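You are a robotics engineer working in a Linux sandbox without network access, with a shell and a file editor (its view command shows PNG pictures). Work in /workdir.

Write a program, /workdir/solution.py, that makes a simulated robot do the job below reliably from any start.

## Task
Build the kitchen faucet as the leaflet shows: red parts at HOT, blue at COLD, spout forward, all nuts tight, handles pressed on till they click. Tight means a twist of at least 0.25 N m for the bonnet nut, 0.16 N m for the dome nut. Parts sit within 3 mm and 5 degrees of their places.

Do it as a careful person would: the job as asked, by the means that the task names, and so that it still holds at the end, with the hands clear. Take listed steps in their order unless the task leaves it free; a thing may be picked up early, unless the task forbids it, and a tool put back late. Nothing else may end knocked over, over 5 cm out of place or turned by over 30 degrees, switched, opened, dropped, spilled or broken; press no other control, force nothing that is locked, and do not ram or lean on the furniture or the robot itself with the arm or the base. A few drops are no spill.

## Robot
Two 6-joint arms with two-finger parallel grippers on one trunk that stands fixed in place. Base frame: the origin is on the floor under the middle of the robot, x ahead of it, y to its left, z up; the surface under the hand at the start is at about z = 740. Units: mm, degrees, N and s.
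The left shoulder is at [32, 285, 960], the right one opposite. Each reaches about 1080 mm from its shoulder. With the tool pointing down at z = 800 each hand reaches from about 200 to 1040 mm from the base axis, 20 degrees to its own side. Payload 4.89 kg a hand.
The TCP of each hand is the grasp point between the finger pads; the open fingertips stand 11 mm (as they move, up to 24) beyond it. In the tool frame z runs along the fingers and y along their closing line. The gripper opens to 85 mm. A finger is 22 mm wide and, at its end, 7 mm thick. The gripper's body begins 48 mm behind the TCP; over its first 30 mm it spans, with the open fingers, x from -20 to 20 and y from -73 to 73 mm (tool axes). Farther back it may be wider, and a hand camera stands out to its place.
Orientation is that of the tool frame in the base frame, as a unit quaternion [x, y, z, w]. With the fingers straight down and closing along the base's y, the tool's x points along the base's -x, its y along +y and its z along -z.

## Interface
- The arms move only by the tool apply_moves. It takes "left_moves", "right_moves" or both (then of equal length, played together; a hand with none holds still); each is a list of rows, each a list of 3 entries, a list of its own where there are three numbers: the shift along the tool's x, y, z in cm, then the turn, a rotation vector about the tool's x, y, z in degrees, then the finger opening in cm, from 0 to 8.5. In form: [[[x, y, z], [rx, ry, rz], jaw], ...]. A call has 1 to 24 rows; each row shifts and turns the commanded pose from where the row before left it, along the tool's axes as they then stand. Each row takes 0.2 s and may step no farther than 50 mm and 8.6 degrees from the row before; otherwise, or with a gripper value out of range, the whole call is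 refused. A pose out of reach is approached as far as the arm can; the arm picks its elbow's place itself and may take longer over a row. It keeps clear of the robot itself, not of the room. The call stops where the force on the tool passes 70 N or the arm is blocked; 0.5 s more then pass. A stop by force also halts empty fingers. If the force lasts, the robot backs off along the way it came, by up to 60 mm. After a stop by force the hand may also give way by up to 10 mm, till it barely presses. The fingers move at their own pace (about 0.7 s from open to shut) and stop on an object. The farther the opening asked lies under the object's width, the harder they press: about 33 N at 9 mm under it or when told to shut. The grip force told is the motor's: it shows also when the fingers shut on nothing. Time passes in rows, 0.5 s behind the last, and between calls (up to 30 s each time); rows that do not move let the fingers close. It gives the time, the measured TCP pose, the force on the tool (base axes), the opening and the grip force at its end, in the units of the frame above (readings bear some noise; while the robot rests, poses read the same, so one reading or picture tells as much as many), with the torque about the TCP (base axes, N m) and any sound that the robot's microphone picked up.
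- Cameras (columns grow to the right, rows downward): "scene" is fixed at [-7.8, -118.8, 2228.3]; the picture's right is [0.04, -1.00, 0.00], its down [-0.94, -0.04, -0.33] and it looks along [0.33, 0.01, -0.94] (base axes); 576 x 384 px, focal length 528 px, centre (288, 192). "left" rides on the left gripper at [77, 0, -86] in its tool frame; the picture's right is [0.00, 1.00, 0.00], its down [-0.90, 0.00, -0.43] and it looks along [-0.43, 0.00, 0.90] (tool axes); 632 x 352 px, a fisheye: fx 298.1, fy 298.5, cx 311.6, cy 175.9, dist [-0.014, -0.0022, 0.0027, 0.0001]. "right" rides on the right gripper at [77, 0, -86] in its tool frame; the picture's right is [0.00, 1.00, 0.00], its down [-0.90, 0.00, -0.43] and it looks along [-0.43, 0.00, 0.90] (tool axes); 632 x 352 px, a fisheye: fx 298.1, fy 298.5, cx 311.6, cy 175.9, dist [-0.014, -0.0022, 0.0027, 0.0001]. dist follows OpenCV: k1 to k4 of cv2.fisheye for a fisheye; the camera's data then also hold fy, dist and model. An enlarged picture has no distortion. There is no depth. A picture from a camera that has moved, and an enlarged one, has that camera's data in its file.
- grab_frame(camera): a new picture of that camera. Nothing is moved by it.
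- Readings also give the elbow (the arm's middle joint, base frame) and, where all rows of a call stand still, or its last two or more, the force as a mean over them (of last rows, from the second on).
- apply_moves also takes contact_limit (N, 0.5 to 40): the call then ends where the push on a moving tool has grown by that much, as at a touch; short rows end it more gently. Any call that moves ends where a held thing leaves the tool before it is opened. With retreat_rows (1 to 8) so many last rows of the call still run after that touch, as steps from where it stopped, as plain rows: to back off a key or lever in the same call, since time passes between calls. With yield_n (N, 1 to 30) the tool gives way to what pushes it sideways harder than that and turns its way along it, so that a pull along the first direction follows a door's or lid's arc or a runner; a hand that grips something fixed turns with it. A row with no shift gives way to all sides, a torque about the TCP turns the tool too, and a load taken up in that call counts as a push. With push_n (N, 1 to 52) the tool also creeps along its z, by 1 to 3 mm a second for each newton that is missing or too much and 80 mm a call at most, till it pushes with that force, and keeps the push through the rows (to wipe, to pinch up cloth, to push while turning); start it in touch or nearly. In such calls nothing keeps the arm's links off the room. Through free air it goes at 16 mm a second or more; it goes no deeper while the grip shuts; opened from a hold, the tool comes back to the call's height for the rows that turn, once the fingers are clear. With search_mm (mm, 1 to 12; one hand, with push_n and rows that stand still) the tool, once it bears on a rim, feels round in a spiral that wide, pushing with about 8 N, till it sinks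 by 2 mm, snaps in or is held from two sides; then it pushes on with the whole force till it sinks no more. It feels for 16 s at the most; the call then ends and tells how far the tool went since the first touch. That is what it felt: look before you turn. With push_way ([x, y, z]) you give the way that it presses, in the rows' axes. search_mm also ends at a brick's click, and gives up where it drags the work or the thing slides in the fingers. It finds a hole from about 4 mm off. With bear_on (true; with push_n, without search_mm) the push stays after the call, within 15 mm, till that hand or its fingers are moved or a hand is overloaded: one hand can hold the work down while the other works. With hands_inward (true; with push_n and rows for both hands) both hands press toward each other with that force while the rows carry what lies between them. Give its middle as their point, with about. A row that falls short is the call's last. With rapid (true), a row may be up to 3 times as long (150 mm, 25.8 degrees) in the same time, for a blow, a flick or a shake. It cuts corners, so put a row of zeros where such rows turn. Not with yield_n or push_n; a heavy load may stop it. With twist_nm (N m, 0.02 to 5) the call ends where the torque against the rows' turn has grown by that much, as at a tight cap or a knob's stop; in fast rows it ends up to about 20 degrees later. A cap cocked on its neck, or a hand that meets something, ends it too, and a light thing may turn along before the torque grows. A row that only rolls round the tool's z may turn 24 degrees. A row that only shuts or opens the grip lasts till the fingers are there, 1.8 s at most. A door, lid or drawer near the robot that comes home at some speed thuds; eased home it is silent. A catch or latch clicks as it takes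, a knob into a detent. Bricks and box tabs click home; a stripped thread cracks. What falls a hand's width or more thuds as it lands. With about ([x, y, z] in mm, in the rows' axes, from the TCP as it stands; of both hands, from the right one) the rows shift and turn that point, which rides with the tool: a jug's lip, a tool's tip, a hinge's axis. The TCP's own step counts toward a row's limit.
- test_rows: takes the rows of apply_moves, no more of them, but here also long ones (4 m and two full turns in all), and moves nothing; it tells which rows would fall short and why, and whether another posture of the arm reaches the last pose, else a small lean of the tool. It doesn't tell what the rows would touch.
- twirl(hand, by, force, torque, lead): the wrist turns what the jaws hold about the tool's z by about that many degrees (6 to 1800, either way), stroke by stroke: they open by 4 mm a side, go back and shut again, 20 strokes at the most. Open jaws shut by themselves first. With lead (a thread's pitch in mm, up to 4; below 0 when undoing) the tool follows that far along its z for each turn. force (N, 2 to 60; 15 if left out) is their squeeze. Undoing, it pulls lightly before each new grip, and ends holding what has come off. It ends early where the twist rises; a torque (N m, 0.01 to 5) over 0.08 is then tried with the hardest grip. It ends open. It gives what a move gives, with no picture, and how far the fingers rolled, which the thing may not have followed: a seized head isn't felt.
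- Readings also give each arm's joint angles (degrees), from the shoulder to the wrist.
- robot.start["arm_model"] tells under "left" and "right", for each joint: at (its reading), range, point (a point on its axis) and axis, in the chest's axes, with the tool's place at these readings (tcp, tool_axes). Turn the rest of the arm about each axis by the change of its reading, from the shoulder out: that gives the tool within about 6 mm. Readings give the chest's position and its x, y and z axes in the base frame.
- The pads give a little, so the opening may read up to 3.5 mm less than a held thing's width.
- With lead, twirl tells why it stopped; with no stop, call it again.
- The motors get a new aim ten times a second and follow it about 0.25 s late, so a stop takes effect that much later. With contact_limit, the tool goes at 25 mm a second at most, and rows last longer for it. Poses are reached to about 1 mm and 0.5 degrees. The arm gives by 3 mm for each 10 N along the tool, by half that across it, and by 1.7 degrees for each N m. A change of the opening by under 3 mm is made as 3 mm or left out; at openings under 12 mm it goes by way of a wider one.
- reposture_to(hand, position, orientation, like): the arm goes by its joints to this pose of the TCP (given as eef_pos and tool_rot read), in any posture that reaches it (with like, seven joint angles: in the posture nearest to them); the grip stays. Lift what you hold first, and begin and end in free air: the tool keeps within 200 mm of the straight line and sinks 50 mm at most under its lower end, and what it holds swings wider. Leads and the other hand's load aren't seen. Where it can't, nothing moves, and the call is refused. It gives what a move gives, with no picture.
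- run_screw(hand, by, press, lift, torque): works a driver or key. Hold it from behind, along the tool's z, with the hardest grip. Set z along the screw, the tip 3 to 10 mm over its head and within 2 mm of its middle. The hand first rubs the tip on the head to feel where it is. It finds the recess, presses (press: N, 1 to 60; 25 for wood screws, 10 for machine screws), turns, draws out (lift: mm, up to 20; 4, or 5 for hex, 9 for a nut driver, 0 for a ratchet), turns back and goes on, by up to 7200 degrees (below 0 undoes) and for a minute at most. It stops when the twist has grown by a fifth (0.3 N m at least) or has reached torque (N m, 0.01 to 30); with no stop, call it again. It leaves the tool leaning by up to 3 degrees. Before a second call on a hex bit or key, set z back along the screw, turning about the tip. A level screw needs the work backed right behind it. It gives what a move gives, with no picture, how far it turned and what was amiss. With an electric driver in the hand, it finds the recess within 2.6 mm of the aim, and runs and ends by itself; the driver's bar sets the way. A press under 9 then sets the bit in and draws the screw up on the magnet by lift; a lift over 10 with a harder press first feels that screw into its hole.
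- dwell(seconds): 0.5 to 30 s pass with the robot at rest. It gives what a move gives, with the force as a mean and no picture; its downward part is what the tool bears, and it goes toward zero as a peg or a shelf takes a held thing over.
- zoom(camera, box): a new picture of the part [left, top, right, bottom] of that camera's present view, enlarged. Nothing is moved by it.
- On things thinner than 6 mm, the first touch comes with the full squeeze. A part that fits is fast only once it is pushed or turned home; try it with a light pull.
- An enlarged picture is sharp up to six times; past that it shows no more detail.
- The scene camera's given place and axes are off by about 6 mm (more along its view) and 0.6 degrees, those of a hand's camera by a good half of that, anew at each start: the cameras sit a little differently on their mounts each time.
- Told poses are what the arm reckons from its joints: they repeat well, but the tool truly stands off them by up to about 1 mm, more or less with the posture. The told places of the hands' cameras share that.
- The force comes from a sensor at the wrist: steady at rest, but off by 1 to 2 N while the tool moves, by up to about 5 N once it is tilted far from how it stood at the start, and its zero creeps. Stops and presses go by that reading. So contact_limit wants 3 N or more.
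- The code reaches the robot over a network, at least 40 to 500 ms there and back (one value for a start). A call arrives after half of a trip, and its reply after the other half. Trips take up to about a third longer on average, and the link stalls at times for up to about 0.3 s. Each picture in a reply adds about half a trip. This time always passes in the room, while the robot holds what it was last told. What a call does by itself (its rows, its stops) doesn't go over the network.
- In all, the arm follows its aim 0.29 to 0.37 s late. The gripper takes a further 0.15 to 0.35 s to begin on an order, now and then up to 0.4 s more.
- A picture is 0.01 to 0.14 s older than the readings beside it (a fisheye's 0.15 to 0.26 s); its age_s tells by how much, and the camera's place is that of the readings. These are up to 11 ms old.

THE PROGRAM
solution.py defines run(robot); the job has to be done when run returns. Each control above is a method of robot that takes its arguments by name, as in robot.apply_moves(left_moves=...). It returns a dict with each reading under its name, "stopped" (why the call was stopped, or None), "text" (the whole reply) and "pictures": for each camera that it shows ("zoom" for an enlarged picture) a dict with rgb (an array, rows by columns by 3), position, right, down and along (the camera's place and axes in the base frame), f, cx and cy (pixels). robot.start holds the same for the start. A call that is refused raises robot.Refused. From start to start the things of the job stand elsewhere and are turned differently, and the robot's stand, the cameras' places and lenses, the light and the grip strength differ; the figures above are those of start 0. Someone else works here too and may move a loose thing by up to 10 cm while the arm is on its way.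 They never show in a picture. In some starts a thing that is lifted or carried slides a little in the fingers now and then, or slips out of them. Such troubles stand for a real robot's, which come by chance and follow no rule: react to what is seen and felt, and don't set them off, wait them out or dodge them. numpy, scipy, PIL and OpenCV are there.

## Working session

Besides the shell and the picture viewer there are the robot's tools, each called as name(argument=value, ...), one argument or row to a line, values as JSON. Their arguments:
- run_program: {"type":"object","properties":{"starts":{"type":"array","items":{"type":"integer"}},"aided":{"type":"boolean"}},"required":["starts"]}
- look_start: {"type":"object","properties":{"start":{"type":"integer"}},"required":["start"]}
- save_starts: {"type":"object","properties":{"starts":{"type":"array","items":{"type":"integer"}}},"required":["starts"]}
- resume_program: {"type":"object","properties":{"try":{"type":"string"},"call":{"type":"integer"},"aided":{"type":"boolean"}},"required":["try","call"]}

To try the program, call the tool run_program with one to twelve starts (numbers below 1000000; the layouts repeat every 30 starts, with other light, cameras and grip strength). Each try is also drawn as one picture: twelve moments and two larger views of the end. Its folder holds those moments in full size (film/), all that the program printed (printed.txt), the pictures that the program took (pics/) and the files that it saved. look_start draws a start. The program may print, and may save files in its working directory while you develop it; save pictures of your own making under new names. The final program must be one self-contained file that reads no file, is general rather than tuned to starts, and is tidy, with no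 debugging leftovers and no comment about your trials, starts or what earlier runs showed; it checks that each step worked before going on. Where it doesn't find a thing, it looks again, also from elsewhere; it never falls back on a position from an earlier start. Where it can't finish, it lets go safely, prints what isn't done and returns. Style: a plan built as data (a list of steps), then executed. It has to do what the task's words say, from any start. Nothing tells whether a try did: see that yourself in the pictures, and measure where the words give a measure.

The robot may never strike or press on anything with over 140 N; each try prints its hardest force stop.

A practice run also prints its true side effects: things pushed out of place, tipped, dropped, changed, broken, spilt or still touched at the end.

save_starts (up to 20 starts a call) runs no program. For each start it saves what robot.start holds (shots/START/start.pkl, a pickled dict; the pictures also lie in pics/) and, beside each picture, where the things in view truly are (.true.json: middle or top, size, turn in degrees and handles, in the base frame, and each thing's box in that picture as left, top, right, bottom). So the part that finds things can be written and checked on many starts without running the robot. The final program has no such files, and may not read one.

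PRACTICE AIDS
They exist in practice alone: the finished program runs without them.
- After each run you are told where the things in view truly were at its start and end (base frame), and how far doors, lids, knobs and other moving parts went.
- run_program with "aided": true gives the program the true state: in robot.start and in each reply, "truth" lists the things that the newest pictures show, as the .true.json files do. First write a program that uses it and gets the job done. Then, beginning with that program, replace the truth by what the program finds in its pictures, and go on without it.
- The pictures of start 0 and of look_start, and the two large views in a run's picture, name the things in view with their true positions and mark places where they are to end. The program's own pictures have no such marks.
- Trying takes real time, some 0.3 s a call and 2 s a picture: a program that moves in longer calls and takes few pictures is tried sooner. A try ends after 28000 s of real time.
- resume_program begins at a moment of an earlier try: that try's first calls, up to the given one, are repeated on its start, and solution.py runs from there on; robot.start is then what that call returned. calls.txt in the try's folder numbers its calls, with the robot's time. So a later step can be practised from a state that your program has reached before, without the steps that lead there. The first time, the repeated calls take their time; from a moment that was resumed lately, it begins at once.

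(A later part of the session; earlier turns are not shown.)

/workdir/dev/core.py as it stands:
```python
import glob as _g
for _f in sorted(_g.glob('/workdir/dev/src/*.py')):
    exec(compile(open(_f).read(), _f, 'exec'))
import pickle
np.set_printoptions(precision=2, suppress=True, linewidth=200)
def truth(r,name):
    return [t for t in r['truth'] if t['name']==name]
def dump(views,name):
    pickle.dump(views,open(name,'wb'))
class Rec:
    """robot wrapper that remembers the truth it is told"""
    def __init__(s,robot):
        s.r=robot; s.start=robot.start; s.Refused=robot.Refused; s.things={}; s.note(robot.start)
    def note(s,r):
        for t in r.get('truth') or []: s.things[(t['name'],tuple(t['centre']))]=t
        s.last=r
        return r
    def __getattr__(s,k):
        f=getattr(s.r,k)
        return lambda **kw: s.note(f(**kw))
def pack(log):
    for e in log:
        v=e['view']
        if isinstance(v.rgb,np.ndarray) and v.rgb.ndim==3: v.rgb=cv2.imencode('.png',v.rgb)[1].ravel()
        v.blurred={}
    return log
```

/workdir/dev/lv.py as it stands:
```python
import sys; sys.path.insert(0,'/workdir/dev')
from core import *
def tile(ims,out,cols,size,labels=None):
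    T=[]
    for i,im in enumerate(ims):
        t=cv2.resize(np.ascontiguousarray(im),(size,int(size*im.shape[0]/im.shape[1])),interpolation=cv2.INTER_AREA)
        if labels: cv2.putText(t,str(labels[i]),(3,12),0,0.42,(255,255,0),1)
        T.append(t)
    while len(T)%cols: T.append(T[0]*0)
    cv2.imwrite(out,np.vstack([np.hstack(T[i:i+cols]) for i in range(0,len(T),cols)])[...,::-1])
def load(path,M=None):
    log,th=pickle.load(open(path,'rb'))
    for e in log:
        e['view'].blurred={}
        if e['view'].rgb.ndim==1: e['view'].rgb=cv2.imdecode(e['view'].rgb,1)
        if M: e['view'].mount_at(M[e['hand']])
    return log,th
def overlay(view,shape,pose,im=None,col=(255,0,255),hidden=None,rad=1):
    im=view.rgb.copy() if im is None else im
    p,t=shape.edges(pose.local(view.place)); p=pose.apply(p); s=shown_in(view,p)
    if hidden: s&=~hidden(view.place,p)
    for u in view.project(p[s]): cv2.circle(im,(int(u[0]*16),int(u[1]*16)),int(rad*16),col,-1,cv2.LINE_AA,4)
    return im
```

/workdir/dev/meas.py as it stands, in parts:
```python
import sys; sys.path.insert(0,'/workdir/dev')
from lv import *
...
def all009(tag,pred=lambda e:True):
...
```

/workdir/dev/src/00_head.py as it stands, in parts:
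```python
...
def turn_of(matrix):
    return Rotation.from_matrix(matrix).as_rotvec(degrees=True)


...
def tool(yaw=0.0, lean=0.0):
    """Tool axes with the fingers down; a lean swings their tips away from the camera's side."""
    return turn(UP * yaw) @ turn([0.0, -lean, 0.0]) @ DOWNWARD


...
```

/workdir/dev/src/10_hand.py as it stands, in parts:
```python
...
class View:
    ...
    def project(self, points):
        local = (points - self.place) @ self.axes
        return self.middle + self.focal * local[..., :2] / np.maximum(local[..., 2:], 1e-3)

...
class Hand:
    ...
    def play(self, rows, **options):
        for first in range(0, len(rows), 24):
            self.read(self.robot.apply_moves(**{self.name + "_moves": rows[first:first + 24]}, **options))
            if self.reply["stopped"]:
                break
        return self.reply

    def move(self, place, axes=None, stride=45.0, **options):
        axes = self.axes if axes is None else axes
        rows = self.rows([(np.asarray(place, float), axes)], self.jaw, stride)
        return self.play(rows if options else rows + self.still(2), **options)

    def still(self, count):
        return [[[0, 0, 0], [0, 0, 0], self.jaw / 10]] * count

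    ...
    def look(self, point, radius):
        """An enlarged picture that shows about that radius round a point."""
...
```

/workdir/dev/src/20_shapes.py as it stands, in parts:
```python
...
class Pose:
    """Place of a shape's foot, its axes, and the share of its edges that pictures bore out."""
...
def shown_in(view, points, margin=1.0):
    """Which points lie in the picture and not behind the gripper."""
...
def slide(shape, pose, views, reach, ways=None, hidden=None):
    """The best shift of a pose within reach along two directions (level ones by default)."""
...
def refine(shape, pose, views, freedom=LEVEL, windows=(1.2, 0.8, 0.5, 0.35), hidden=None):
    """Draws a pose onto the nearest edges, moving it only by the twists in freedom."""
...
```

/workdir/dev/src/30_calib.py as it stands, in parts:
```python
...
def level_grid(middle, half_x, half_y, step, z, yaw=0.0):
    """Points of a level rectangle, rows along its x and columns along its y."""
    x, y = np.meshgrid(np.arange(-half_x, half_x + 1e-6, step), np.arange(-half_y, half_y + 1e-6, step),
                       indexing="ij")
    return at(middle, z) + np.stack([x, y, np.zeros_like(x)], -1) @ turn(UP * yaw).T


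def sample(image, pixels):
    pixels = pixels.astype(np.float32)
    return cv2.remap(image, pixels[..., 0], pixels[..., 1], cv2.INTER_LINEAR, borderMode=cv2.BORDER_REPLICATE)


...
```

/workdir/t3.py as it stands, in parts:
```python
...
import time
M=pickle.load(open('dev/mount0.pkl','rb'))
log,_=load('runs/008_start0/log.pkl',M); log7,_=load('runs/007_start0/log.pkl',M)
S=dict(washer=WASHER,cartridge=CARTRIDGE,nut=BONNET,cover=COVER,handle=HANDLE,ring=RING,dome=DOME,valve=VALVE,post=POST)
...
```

View /tmp/v/a.png

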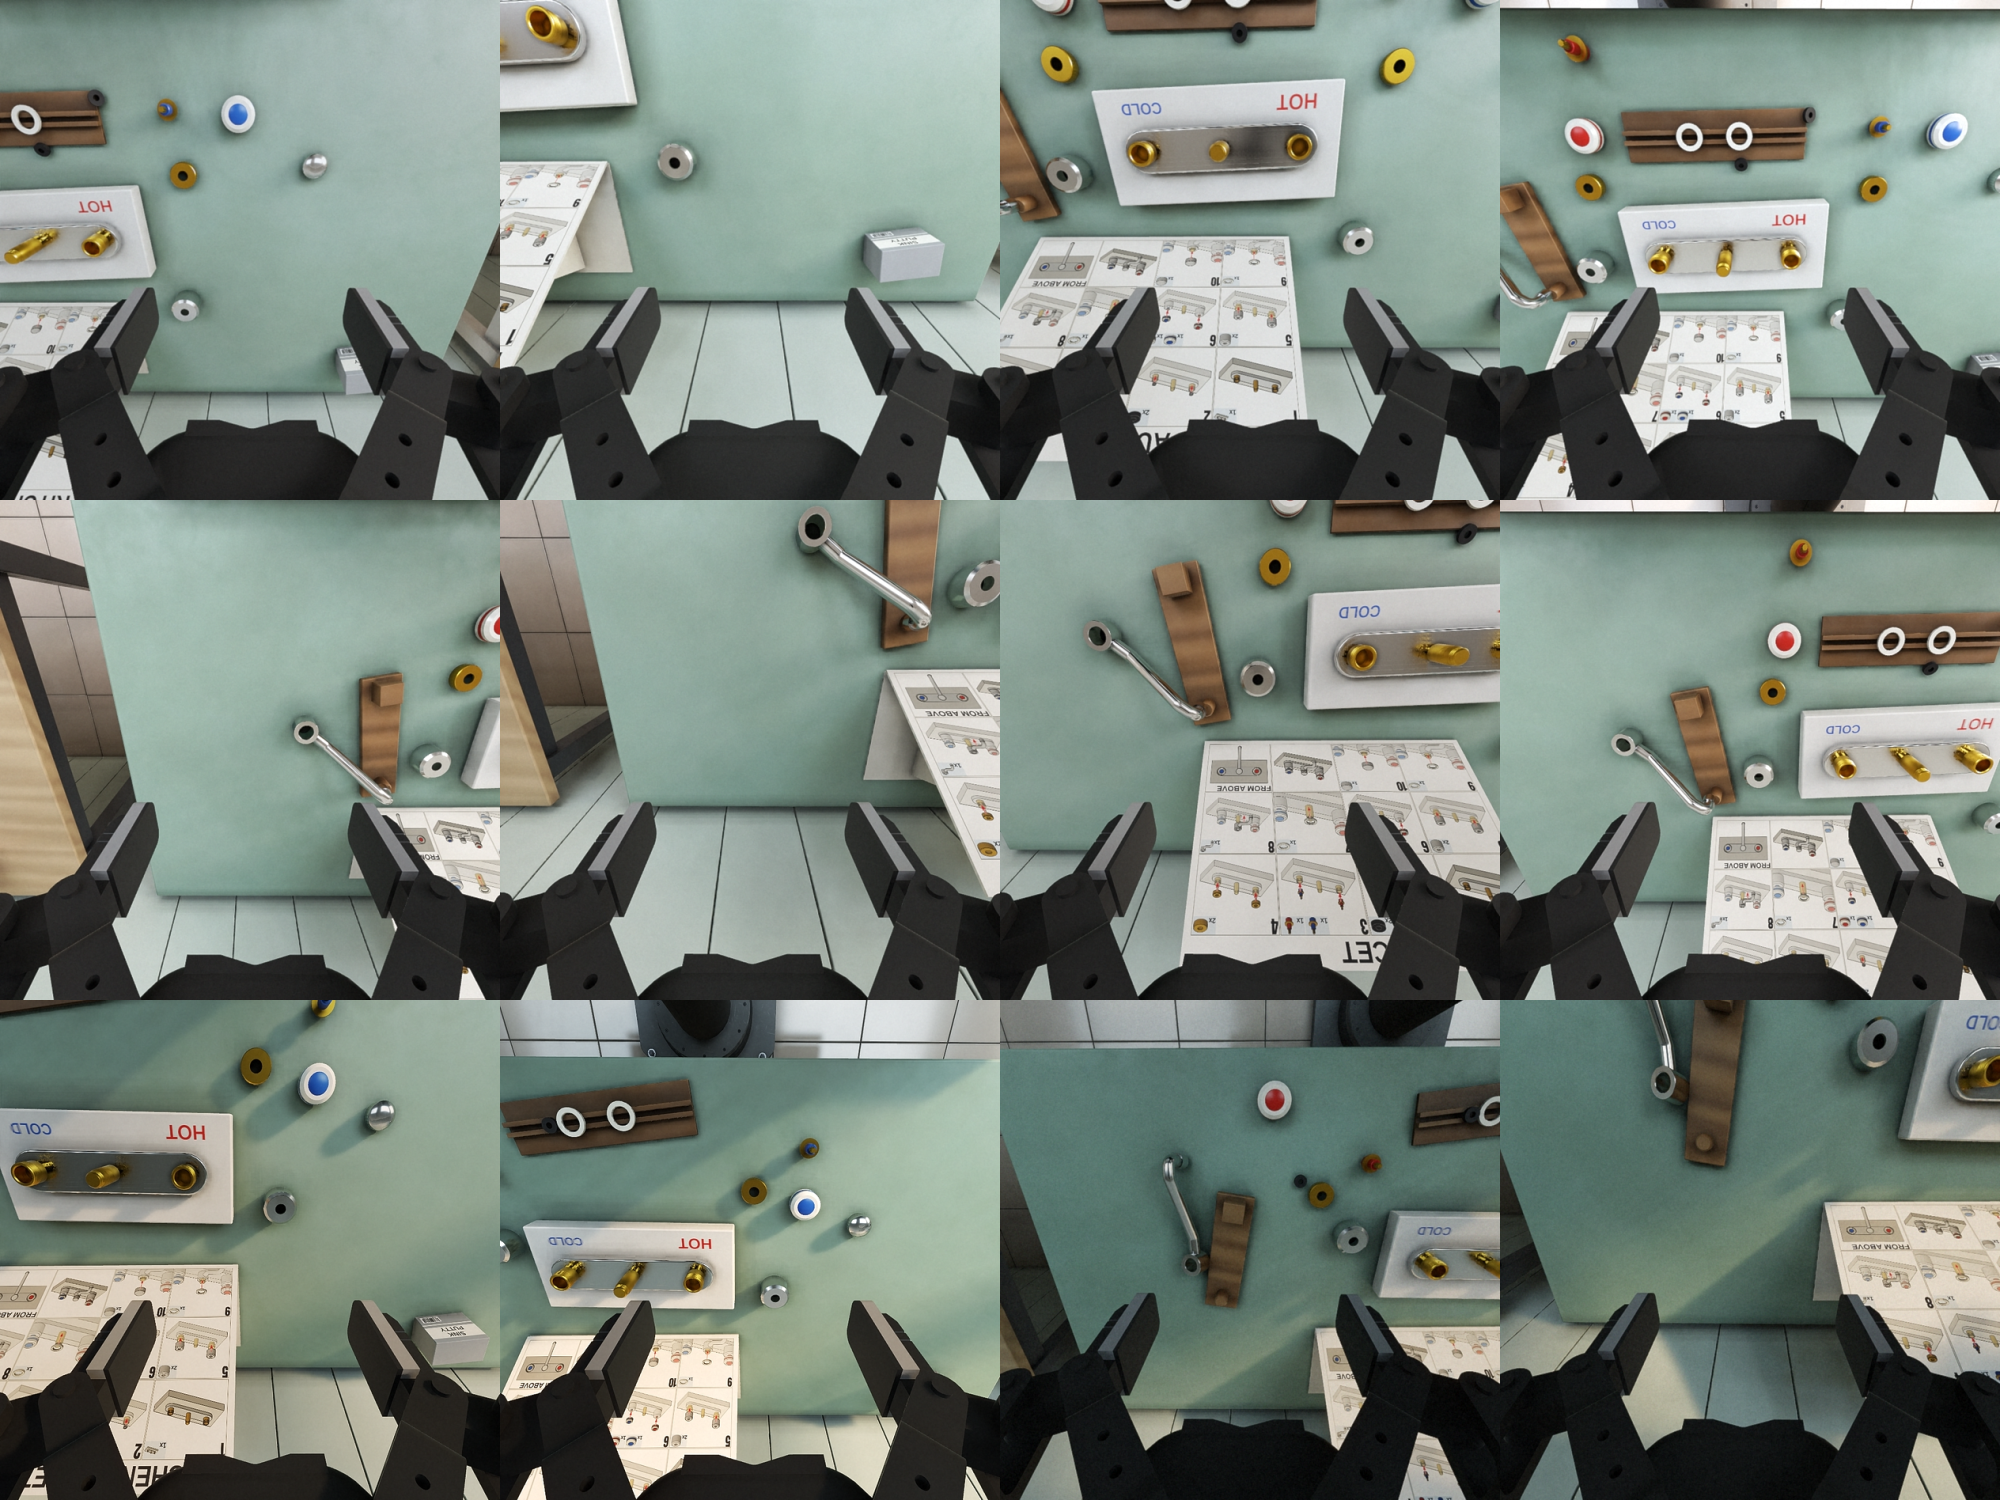

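```bash
cd /workdir; cat > /tmp/a.py <<'E'
import sys; sys.path.insert(0,'/workdir/dev')
from meas import *
def rect(v,c,yaw,z,hx,hy,step=0.25):
    g=level_grid(c,hx,hy,step,z,yaw); im=sample(v.rgb,v.project(g)).copy()
    n=int(10/step)
    for k in range(0,im.shape[1],n): cv2.line(im,(k,0),(k,8),(255,255,0),1); cv2.putText(im,str(int(k*step-hy)),(k+2,20),0,0.33,(255,255,255))
    for k in range(0,im.shape[0],n): cv2.line(im,(0,k),(8,k),(255,255,0),1); cv2.putText(im,str(int(k*step-hx)),(10,k+4),0,0.33,(255,255,255))
    return im
M=pickle.load(open('dev/mount0.pkl','rb'))
log,th=load('runs/008_start0/log.pkl',M)
vs=[e['view'] for e in log if e['tag']=='spout']
rows=[]
for z in (752,786):
    rows.append(np.hstack([rect(v,[620,-428],-15,z,40,120) for v in vs[3:5]]))
S=[e['view'] for e in all009('survey') if e['start']==3]
for z in (746,755):
    rows.append(np.hstack([rect(v,[356,24],4,z,40,120+0) for v in (S[3],S[7])]))
cv2.imwrite('/tmp/v/a.png',np.vstack(rows)[...,::-1])
print([v.place for v in vs[3:5]],S[3].place,S[7].place)
for s in (3,6): print([t for t in all009('survey',lambda e:True)[0 if s==3 else 16]['things'] if 'board' in t['name'] or 'washer' in t['name']][:4])
E
time python3 /tmp/a.py
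```

```text
[array([ 678.9 , -658.3 ,  993.57]), array([ 679.16, -341.5 ,  993.48])] [ 301.65  136.57 1163.68] [ 301.83 -140.25 1168.92]
[{'name': 'seat washer', 'centre': [388.0, 10.0, 749.0], 'size': [20.0, 20.0, 6.0], 'yaw': -7.0, 'tilt': 0, 'foot_top_z': [746.0, 752.0]}, {'name': 'seat washer', 'centre': [385.0, 154.0, 747.0], 'size': [20.0, 20.0, 6.0], 'yaw': 53.0, 'tilt': 28, 'foot_top_z': [738.0, 756.0]}, {'name': 'washer board', 'centre': [356.0, 24.0, 747.0], 'size': [260.0, 68.0, 15.0], 'yaw': -86.0, 'tilt': 0, 'foot_top_z': [740.0, 755.0]}]
[{'name': 'seat washer', 'centre': [529.0, -228.0, 743.0], 'size': [20.0, 20.0, 6.0], 'yaw': -119.0, 'tilt': 0, 'foot_top_z': [740.0, 746.0]}, {'name': 'seat washer', 'centre': [752.0, -247.0, 743.0], 'size': [20.0, 20.0, 6.0], 'yaw': -22.0, 'tilt': 0, 'foot_top_z': [740.0, 746.0]}, {'name': 'washer board', 'centre': [557.0, -32.0, 747.0], 'size': [260.0, 68.0, 15.0], 'yaw': -87.0, 'tilt': 0, 'foot_top_z': [740.0, 755.0]}]
real	0m1.777s
user	0m1.768s
sys	0m0.212s
```

View /tmp/v/a.png

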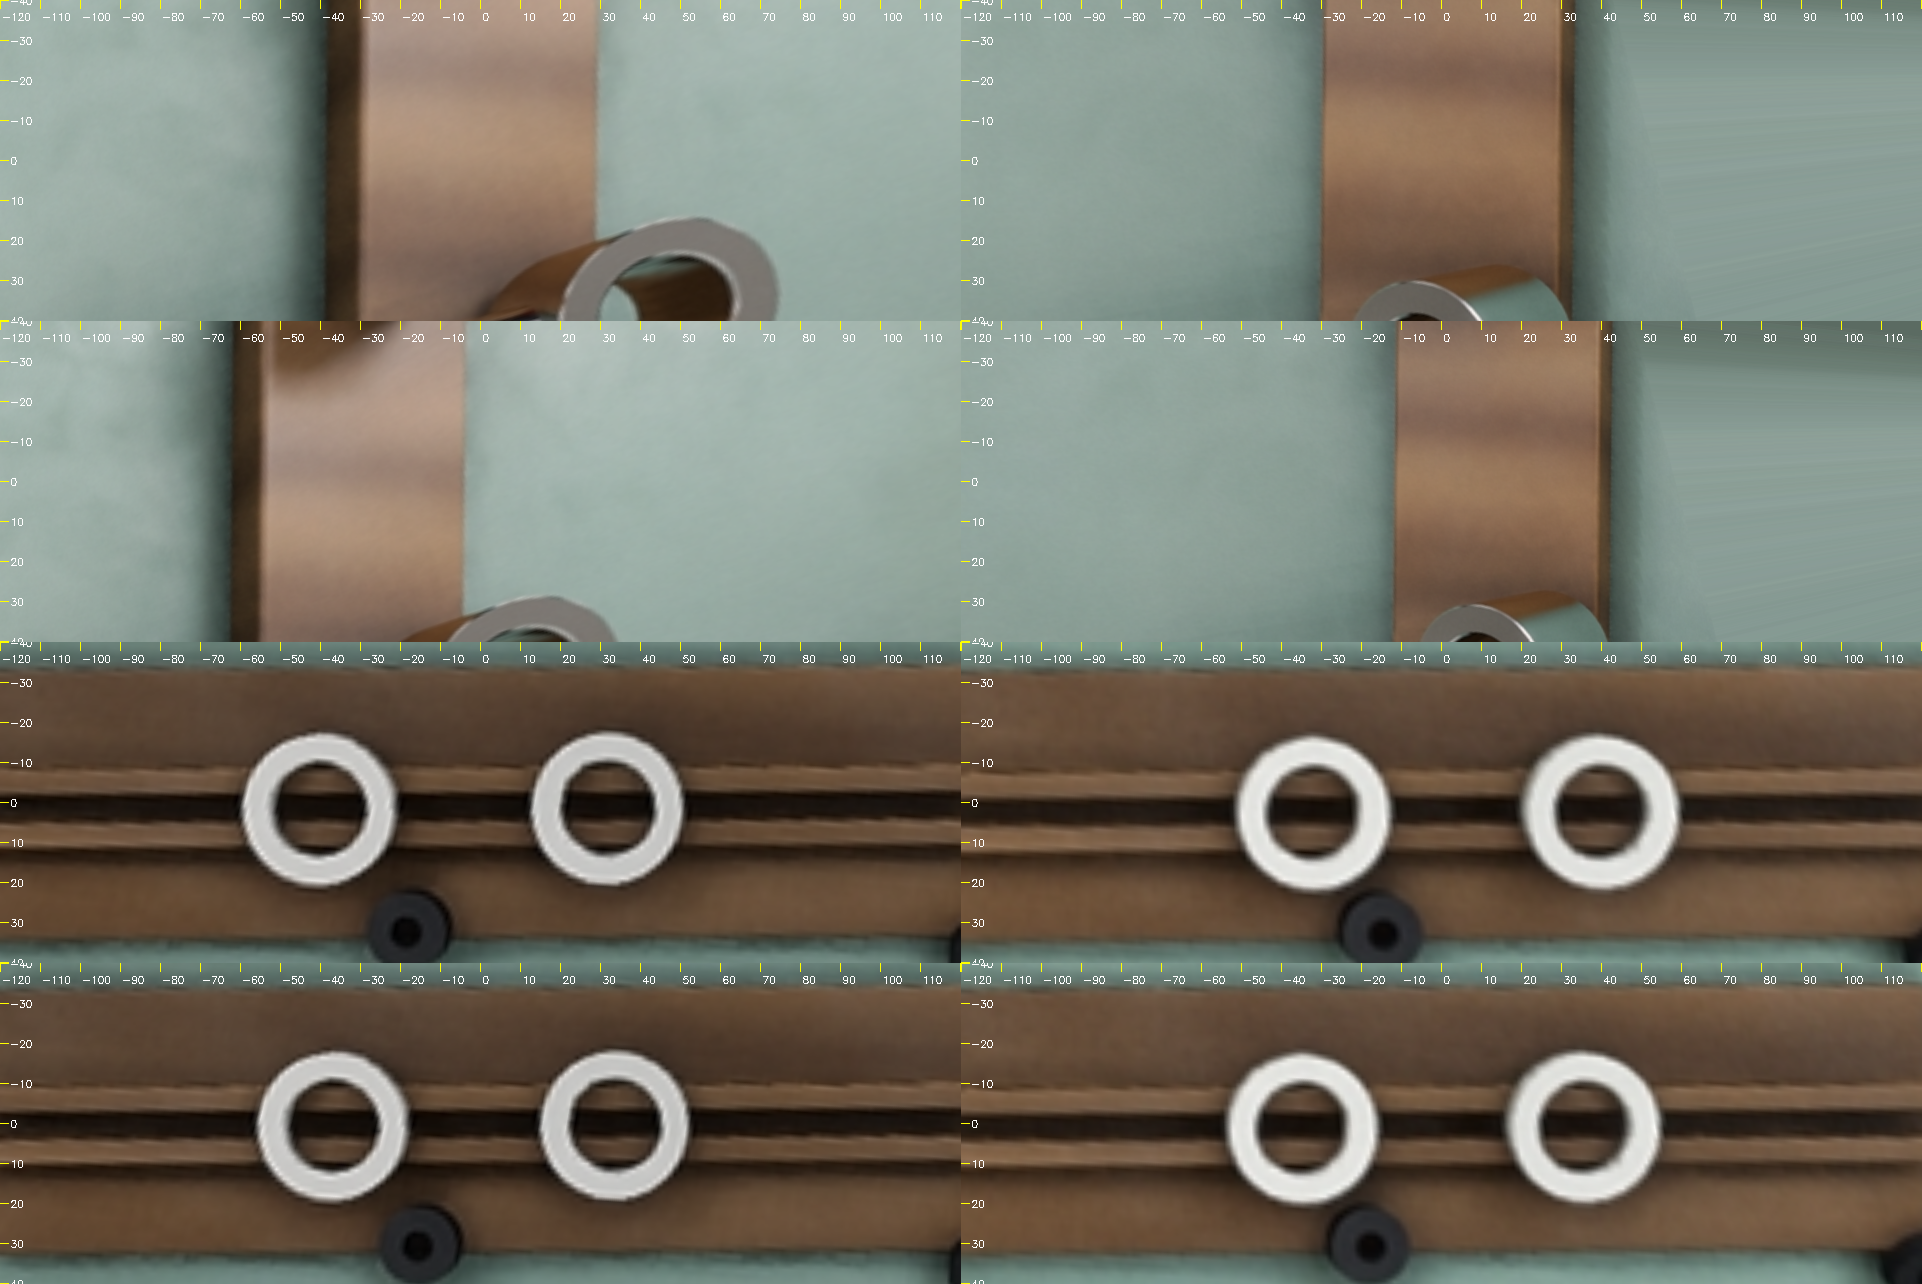

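```bash
cd /workdir; cat > /tmp/a.py <<'E'
import sys; sys.path.insert(0,'/workdir/dev')
from meas import *
def rect(v,c,yaw,z,hx,hy,step=0.25):
    g=level_grid(c,hx,hy,step,z,yaw); im=sample(v.rgb,v.project(g)).copy()
    n=int(10/step)
    for k in range(0,im.shape[1],n): cv2.line(im,(k,0),(k,8),(255,255,0),1); cv2.putText(im,str(int(k*step-hy)),(k+2,20),0,0.33,(255,255,255))
    for k in range(0,im.shape[0],n): cv2.line(im,(0,k),(8,k),(255,255,0),1); cv2.putText(im,str(int(k*step-hx)),(10,k+4),0,0.33,(255,255,255))
    return im
vs=[e['view'] for e in all009('spout') if e['start']==9]
rows=[]
for z in (752,776,786):
    rows.append(np.hstack([rect(v,[475,-410],-80,z,40,120) for v in (vs[0],vs[2])]))
vs=[e['view'] for e in all009('spout') if e['start']==7]
for z in (776,786):
    rows.append(np.hstack([rect(v,[503,-218],-80,z,40,120) for v in (vs[1],vs[2])]))
cv2.imwrite('/tmp/v/a.png',np.vstack(rows)[...,::-1])
E
time python3 /tmp/a.py
```

```text
real	0m1.027s
user	0m1.123s
sys	0m0.115s
```

View /tmp/v/a.png

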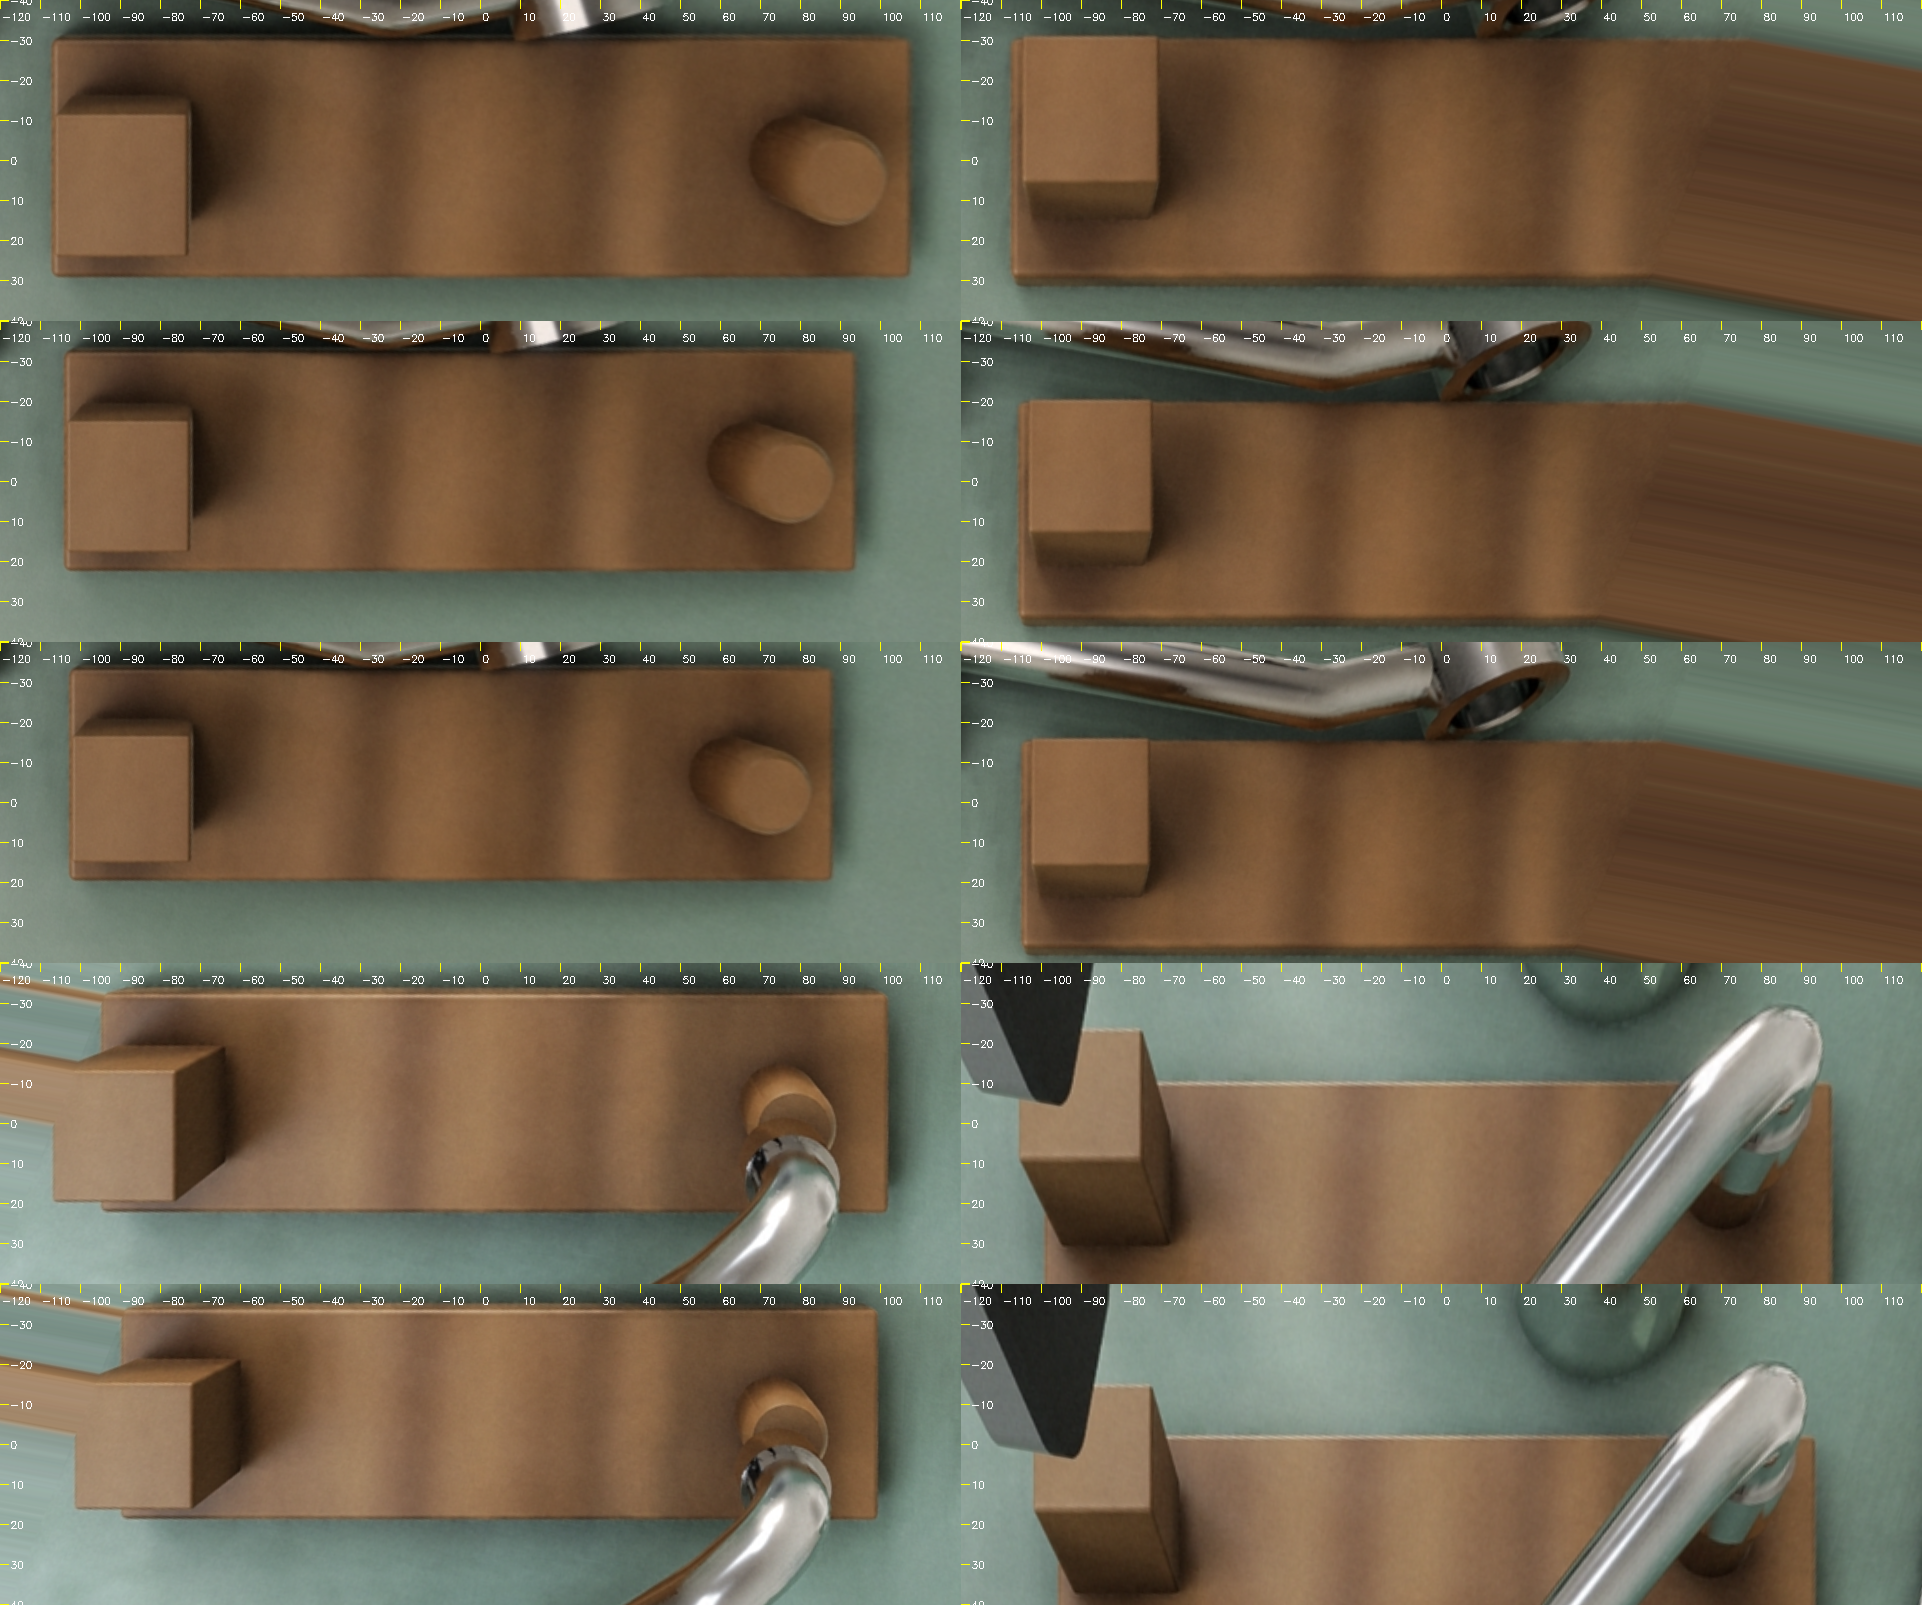

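```bash
cd /workdir; cat > /tmp/a.py <<'E'
import sys; sys.path.insert(0,'/workdir/dev')
from meas import *
import collections
S=all009('survey')
D=collections.defaultdict(list)
def ringpts(c,r,z): a=np.linspace(0,6.28,16,endpoint=False); return np.stack([c[0]+r*np.cos(a),c[1]+r*np.sin(a),0*a+z],-1)
for e in S:
    v=e['view']; f=np.log(cv2.GaussianBlur(v.rgb.astype(np.float32),(0,0),0.7)+4)
    top=f[:360].reshape(-1,3); g=top[(top[:,1]-top[:,0]>0.1)]; ref=np.median(g,0)
    print(e['start'],e['hand'],np.exp(ref).round(),(ref-ref[1]).round(2)) if e['hand']=='right' else 0
    F=np.stack([f[...,0]-f[...,1]-(ref[0]-ref[1]),f[...,2]-f[...,1]-(ref[2]-ref[1]),f[...,1]-ref[1]],-1)
    def add(k,P):
        P=P[shown_in(v,P,4)]
        if len(P): D[k].append(sample(F,v.project(P)[None])[0])
    for t in e['things']:
        c=t['centre']; n=t['name']; top=t['foot_top_z'][1]
        if n=='bonnet nut': add('brass',ringpts(c,13,755))
        if n=='hot handle': add('red',ringpts(c,7,766)); add('white',ringpts(c,15,766))
        if n=='cold handle': add('blue',ringpts(c,7,766))
        if n=='valve cover': add('cover',ringpts(c,14,775.5)); add('hole',ringpts(c,3,775.5))
        if n=='dome nut': add('dome',ringpts(c,9,761))
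        if n=='slip ring': add('ring',ringpts(c,15,759)); add('board',ringpts(c,26,747))
        if n=='seat washer' and not t['tilt']: add('washer',ringpts(c,6.5,top))
        if n=='spout rest': add('rest',ringpts(c,20,752))
        if n=='hot cartridge': add('cred',ringpts(c,5.5,772)); add('flange',ringpts(c,11,757))
        if n=='cold cartridge': add('cblue',ringpts(c,5.5,772))
        if n in('valve cover','hot handle','bonnet nut','dome nut'): add('table',ringpts(c,42,740))
for k,x in D.items():
    x=np.concatenate(x); print(k.ljust(8),len(x),*[np.percentile(x[:,i],[3,15,50,85,97]).round(2) for i in range(3)])
E
time python3 /tmp/a.py
```

```text
3 right [158. 184. 173.] [-0.15  0.   -0.06]
3 right [144. 169. 159.] [-0.16  0.   -0.06]
3 right [139. 164. 155.] [-0.17  0.   -0.05]
3 right [143. 169. 160.] [-0.17  0.   -0.06]
5 right [158. 180. 175.] [-0.13  0.   -0.03]
5 right [172. 196. 190.] [-0.13  0.   -0.03]
5 right [158. 181. 175.] [-0.13  0.   -0.03]
5 right [152. 174. 168.] [-0.14  0.   -0.04]
6 right [115. 138. 119.] [-0.18  0.   -0.15]
6 right [116. 138. 119.] [-0.17  0.   -0.15]
6 right [117. 141. 120.] [-0.18  0.   -0.16]
6 right [130. 156. 133.] [-0.18  0.   -0.16]
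7 right [157. 181. 169.] [-0.14  0.   -0.06]
7 right [144. 168. 157.] [-0.15  0.   -0.07]
7 right [134. 155. 144.] [-0.15  0.   -0.07]
7 right [143. 164. 152.] [-0.14  0.   -0.07]
9 right [125. 143. 127.] [-0.13  0.   -0.11]
9 right [125. 144. 129.] [-0.14  0.   -0.11]
9 right [131. 150. 134.] [-0.14  0.   -0.11]
9 right [118. 136. 120.] [-0.14  0.   -0.13]
11 right [ 88. 118. 109.] [-0.29  0.   -0.07]
11 right [ 91. 119. 109.] [-0.27  0.   -0.09]
11 right [ 89. 115. 104.] [-0.25  0.   -0.09]
11 right [ 90. 116. 107.] [-0.26  0.   -0.08]
table    2126 [-0.05 -0.03 -0.    0.03  0.13] [-0.06 -0.03 -0.    0.02  0.04] [-0.48 -0.22 -0.03  0.07  0.18]
cblue    313 [-0.4  -0.28 -0.05  0.31  0.4 ] [-1.09 -0.35  0.48  0.7   0.8 ] [-1.23 -1.   -0.77 -0.57 -0.37]
board    611 [0.21 0.36 0.43 0.51 0.54] [-0.36 -0.29 -0.21 -0.11  0.05] [-2.19 -1.36 -0.9  -0.67 -0.14]
brass    758 [0.26 0.38 0.46 0.51 0.53] [-1.47 -1.41 -1.34 -1.19 -0.99] [-0.79 -0.57 -0.41 -0.1   0.15]
blue     256 [-0.7  -0.64 -0.54 -0.26 -0.03] [0.3  0.49 0.71 0.82 0.86] [-0.74 -0.65 -0.46 -0.19  0.08]
dome     227 [0.07 0.13 0.15 0.18 0.2 ] [-0.    0.01  0.04  0.08  0.12] [-0.52 -0.3  -0.07  0.28  0.46]
cover    765 [0.06 0.14 0.17 0.19 0.21] [-0.03 -0.    0.03  0.05  0.09] [-0.6  -0.34 -0.05  0.13  0.22]
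hole     761 [-0.2  -0.05  0.04  0.16  0.28] [-0.19 -0.13 -0.07  0.04  0.14] [-3.47 -3.14 -2.02 -1.39 -1.14]
washer   512 [0.   0.06 0.13 0.16 0.19] [0.01 0.06 0.11 0.13 0.17] [-1.66 -1.47 -1.26 -1.09 -0.82]
ring     572 [0.14 0.14 0.17 0.18 0.23] [0.03 0.04 0.05 0.09 0.1 ] [-0.06  0.25  0.31  0.38  0.44]
cred     263 [0.22 0.39 0.96 1.4  1.6 ] [-1.21 -0.9  -0.51 -0.2  -0.06] [-1.73 -1.45 -0.99 -0.45 -0.16]
flange   288 [0.22 0.37 0.53 0.76 1.  ] [-1.47 -1.28 -1.03 -0.55 -0.22] [-1.22 -0.98 -0.63 -0.3   0.05]
red      208 [0.66 1.   1.53 1.75 1.85] [-0.17 -0.14 -0.08  0.05  0.1 ] [-1.47 -1.39 -1.19 -0.59 -0.12]
white    218 [0.14 0.16 0.19 0.28 0.42] [0.04 0.05 0.06 0.1  0.12] [0.15 0.25 0.31 0.4  0.49]
rest     354 [0.18 0.41 0.44 0.49 0.53] [-0.36 -0.33 -0.29 -0.21 -0.01] [-1.02 -0.71 -0.5  -0.35 -0.2 ]
real	0m1.267s
user	0m1.397s
sys	0m0.072s
```

```bash
cd /workdir; python3 -c "
import json,glob
for s in (1,2,13,16,19):
  for t in json.load(open(f'shots/{s}/pics/000_scene.true.json'))['things']:
    if t['name']=='leaflet': print(t)
"; cat > solution.py <<'E'
import sys, os, re, time
sys.path.insert(0,'/workdir/dev')
from core import *
def run(robot):
    L,R=Hand(robot,'left'),Hand(robot,'right')
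    _,(things,M,S)=pickle.load(open('/workdir/runs/010_start0/log.pkl','rb'))
    for H in (L,R): H.mount=M[H.name]
    R.move([430,-430,1080],tool()); H=L; X=S['left',0]
    def meas(what,goal):
        v=H.look(X+[0,0,20],25); p=refine(VALVE,slide(VALVE,Pose(X),[v],3),[v])
        print(what.ljust(10),'read',H.place-goal,'cam',v.tool_place-goal,'true',(v.tool_place-(p.place-X)-goal)[:2],'rot',turn_of(H.axes@tool().T),turn_of(v.tool_axes@tool().T))
        return v
    goal=at(X,900); H.move(goal+[0,0,40],tool()); H.move(goal,tool()); meas('arrive',goal)
    for d in ([.3,0,0],[.3,0,0],[.3,0,0],[-.3,0,0],[-.3,0,0],[-.3,0,0],[0,.3,0],[0,.3,0],[0,-.3,0],[0,-.3,0],[0,0,0]):
        H.play([[(np.array(d)@H.axes/10).tolist(),[0,0,0],8.5]]+H.still(2)); meas(str(d),goal)
    for k in range(2):
        for z,o in ((885,dict(stride=3,contact_limit=4)),(870,dict(stride=3,contact_limit=4)),(855,dict(stride=3,contact_limit=4)),(900,{}),(855,dict(stride=10)),(900,{})):
            H.play([[[0,0,(goal[2]-z)/10/10],[0,0,0],8.5]]*10+([] if 'contact_limit' in o else H.still(2)),**{k:v for k,v in o.items() if k!='stride'}); goal=at(X,z); meas(f'z{z} {len(o)}',goal)
    L.move(at(L.place,950)); L.move([380,520,1080],tool())
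    H=R; H.move([490,-6,950],tool())
    for yaw in (60,120,170):
        H.move(H.place,tool(yaw)); print(yaw,H.reply['right_joint angles'],H.reply['right joints allow a turn about the tool\'s z of'] if 'right joints allow a turn about the tool\'s z of' in H.reply else [k for k in H.reply if 'allow' in k])
    print(robot.test_rows(right_moves=[[[0,0,0],[0,0,-20],8.5]]*6))
    print(robot.test_rows(right_moves=[[[0,0,30],[0,0,0],8.5],[[-90,0,0],[0,0,170],8.5]]))
E
```

```text
{'name': 'leaflet', 'centre': [767.0, 207.0, 873.0], 'size': [420.0, 193.0, 265.0], 'yaw': -78.0, 'tilt': 0, 'foot_top_z': [740.0, 1005.0], 'box': [57, 0, 272, 220]}
{'name': 'leaflet', 'centre': [766.0, 183.0, 873.0], 'size': [420.0, 193.0, 265.0], 'yaw': -81.0, 'tilt': 0, 'foot_top_z': [740.0, 1005.0], 'box': [197, 0, 370, 83]}
{'name': 'leaflet', 'centre': [777.0, 42.0, 873.0], 'size': [420.0, 193.0, 265.0], 'yaw': -95.0, 'tilt': 0, 'foot_top_z': [740.0, 1005.0], 'box': [65, 57, 255, 237]}
{'name': 'leaflet', 'centre': [727.0, 109.0, 873.0], 'size': [420.0, 193.0, 265.0], 'yaw': -89.0, 'tilt': 0, 'foot_top_z': [740.0, 1005.0], 'box': [125, 37, 280, 201]}
{'name': 'leaflet', 'centre': [795.0, -22.0, 873.0], 'size': [420.0, 193.0, 265.0], 'yaw': -96.0, 'tilt': 0, 'foot_top_z': [740.0, 1005.0], 'box': [269, 0, 442, 174]}
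```

run_program(
  starts=[0],
  aided=true,
)

```text
start 0: the program ran to its end; ended at 85 s after 58 calls; force stops 0; side effects: none; picture: runs/013_start0/film.png
truly, at the start (base frame, mm): faucet body middle [550.0, -6.0, 789.0], turned -92.0 degrees; seat washer middle [649.0, 276.0, 743.0], turned 86.0 degrees; hot cartridge middle [448.0, -299.0, 763.0], turned 35.0 degrees; valve cover middle [539.0, 249.0, 758.0], turned -104.0 degrees; seat washer middle [422.0, -232.0, 743.0], turned -57.0 degrees; cold cartridge middle [433.0, 389.0, 763.0], turned -40.0 degrees; valve cover middle [737.0, -255.0, 758.0], turned 166.0 degrees; slip ring middle [386.0, 95.0, 757.0], turned -90.0 degrees; swing spout middle [669.0, -508.0, 775.0], turned 0.0 degrees; slip ring middle [386.0, 25.0, 757.0], turned -90.0 degrees; bonnet nut middle [386.0, 233.0, 747.0], turned -74.0 degrees; hot handle middle [368.0, -357.0, 753.0], turned -131.0 degrees; bonnet nut middle [356.0, -142.0, 747.0], turned -54.0 degrees; cold handle middle [444.0, 307.0, 753.0], turned -100.0 degrees; dome nut middle [675.0, 349.0, 751.0], turned -85.0 degrees; spout rest middle [620.0, -428.0, 763.0], turned -105.0 degrees
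truly, at the end (base frame, mm): faucet body middle [550.0, -6.0, 789.0], turned -92.0 degrees; seat washer middle [649.0, 276.0, 743.0], turned 86.0 degrees; hot cartridge middle [448.0, -299.0, 763.0], turned 35.0 degrees; valve cover middle [539.0, 249.0, 758.0], turned -104.0 degrees; seat washer middle [422.0, -232.0, 743.0], turned -57.0 degrees; cold cartridge middle [433.0, 389.0, 763.0], turned -40.0 degrees; valve cover middle [737.0, -255.0, 758.0], turned 166.0 degrees; slip ring middle [386.0, 95.0, 757.0], turned -90.0 degrees; swing spout middle [669.0, -508.0, 775.0], turned 0.0 degrees; slip ring middle [386.0, 25.0, 757.0], turned -90.0 degrees; bonnet nut middle [386.0, 233.0, 747.0], turned -74.0 degrees; hot handle middle [368.0, -357.0, 753.0], turned -131.0 degrees; bonnet nut middle [356.0, -142.0, 747.0], turned -54.0 degrees; cold handle middle [444.0, 307.0, 753.0], turned -100.0 degrees; dome nut middle [675.0, 349.0, 751.0], turned -85.0 degrees; washer board middle [386.0, 60.0, 747.0], turned -90.0 degrees
"row 2 (row 2: the arm would meet the robot's body; short by 637.0 mm and 120.0 degrees; no clear posture reaches the last pose from here; it does with the tool turned by [15.0, 0.0, 0.0] degrees about the base axes)", 'truth': [{'name': 'faucet body', 'centre': [550.0, -6.0, 789.0], 'size': [320.0, 150.0, 98.0], 'yaw': -92.0, 'tilt': 0, 'foot_top_z': [740.0, 838.0]}, {'name': 'seat washer', 'centre': [649.0, 276.0, 743.0], 'size': [20.0, 20.0, 6.0], 'yaw': 86.0, 'tilt': 0, 'foot_top_z': [740.0, 746.0]}, {'name': 'hot cartridge', 'centre': [448.0, -299.0, 763.0], 'size': [27.0, 27.0, 45.0], 'yaw': 35.0, 'tilt': 0, 'foot_top_z': [740.0, 785.0]}, {'name': 'valve cover', 'centre': [539.0, 249.0, 758.0], 'size': [50.0, 50.0, 36.0], 'yaw':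 -104.0, 'tilt': 0, 'foot_top_z': [740.0, 775.0]}, {'name': 'seat washer', 'centre': [422.0, -232.0, 743.0], 'size': [20.0, 20.0, 6.0], 'yaw': -57.0, 'tilt': 0, 'foot_top_z': [740.0, 746.0]}, {'name': 'cold cartridge', 'centre': [433.0, 389.0, 763.0], 'size': [27.0, 27.0, 45.0], 'yaw': -40.0, 'tilt': 0, 'foot_top_z': [740.0, 785.0]}, {'name': 'valve cover', 'centre': [737.0, -255.0, 758.0], 'size': [50.0, 50.0, 36.0], 'yaw': 166.0, 'tilt': 0, 'foot_top_z': [740.0, 775.0]}, {'name': 'slip ring', 'centre': [386.0, 95.0, 757.0], 'size': [36.0, 36.0, 4.0], 'yaw': -90.0, 'tilt': 0, 'foot_top_z': [755.0, 759.0]}, {'name': 'swing spout', 'centre': [669.0, -508.0, 775.0], 'size': [38.0, 195.0, 78.0], 'yaw': 0.0, 'tilt': 17, 'foot_top_z': [708.0, 841.0]}, {'name': 'slip ring', 'centre': [386.0, 25.0, 757.0], 'size': [36.0, 36.0, 4.0], 'yaw': -90.0, 'tilt': 0, 'foot_top_z': [755.0, 759.0]}, {'name': 'bonnet nut', 'centre': [386.0, 233.0, 747.0], 'size': [39.0, 39.0, 15.0], 'yaw': -74.0, 'tilt': 0, 'foot_top_z': [740.0, 755.0]}, {'name': 'hot handle', 'centre': [368.0, -357.0, 753.0], 'size': [45.0, 45.0, 26.0], 'yaw': -131.0, 'tilt': 0, 'foot_top_z': [740.0, 766.0]}, {'name': 'bonnet nut', 'centre': [356.0, -142.0, 747.0], 'size': [39.0, 39.0, 15.0], 'yaw': -54.0, 'tilt': 0, 'foot_top_z': [740.0, 755.0]}, {'name': 'cold handle', 'centre': [444.0, 307.0, 753.0], 'size': [45.0, 45.0, 26.0], 'yaw': -100.0, 'tilt': 0, 'foot_top_z': [740.0, 766.0]}, {'name': 'dome nut', 'centre': [675.0, 349.0, 751.0], 'size': [36.0, 36.0, 23.0], 'yaw': -85.0, 'tilt': 0, 'foot_top_z': [740.0, 763.0]}, {'name': 'washer board', 'centre': [386.0, 60.0, 747.0], 'size': [260.0, 68.0, 15.0], 'yaw': -90.0, 'tilt': 0, 'foot_top_z': [740.0, 755.0]}], 'pictures': {}}
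```

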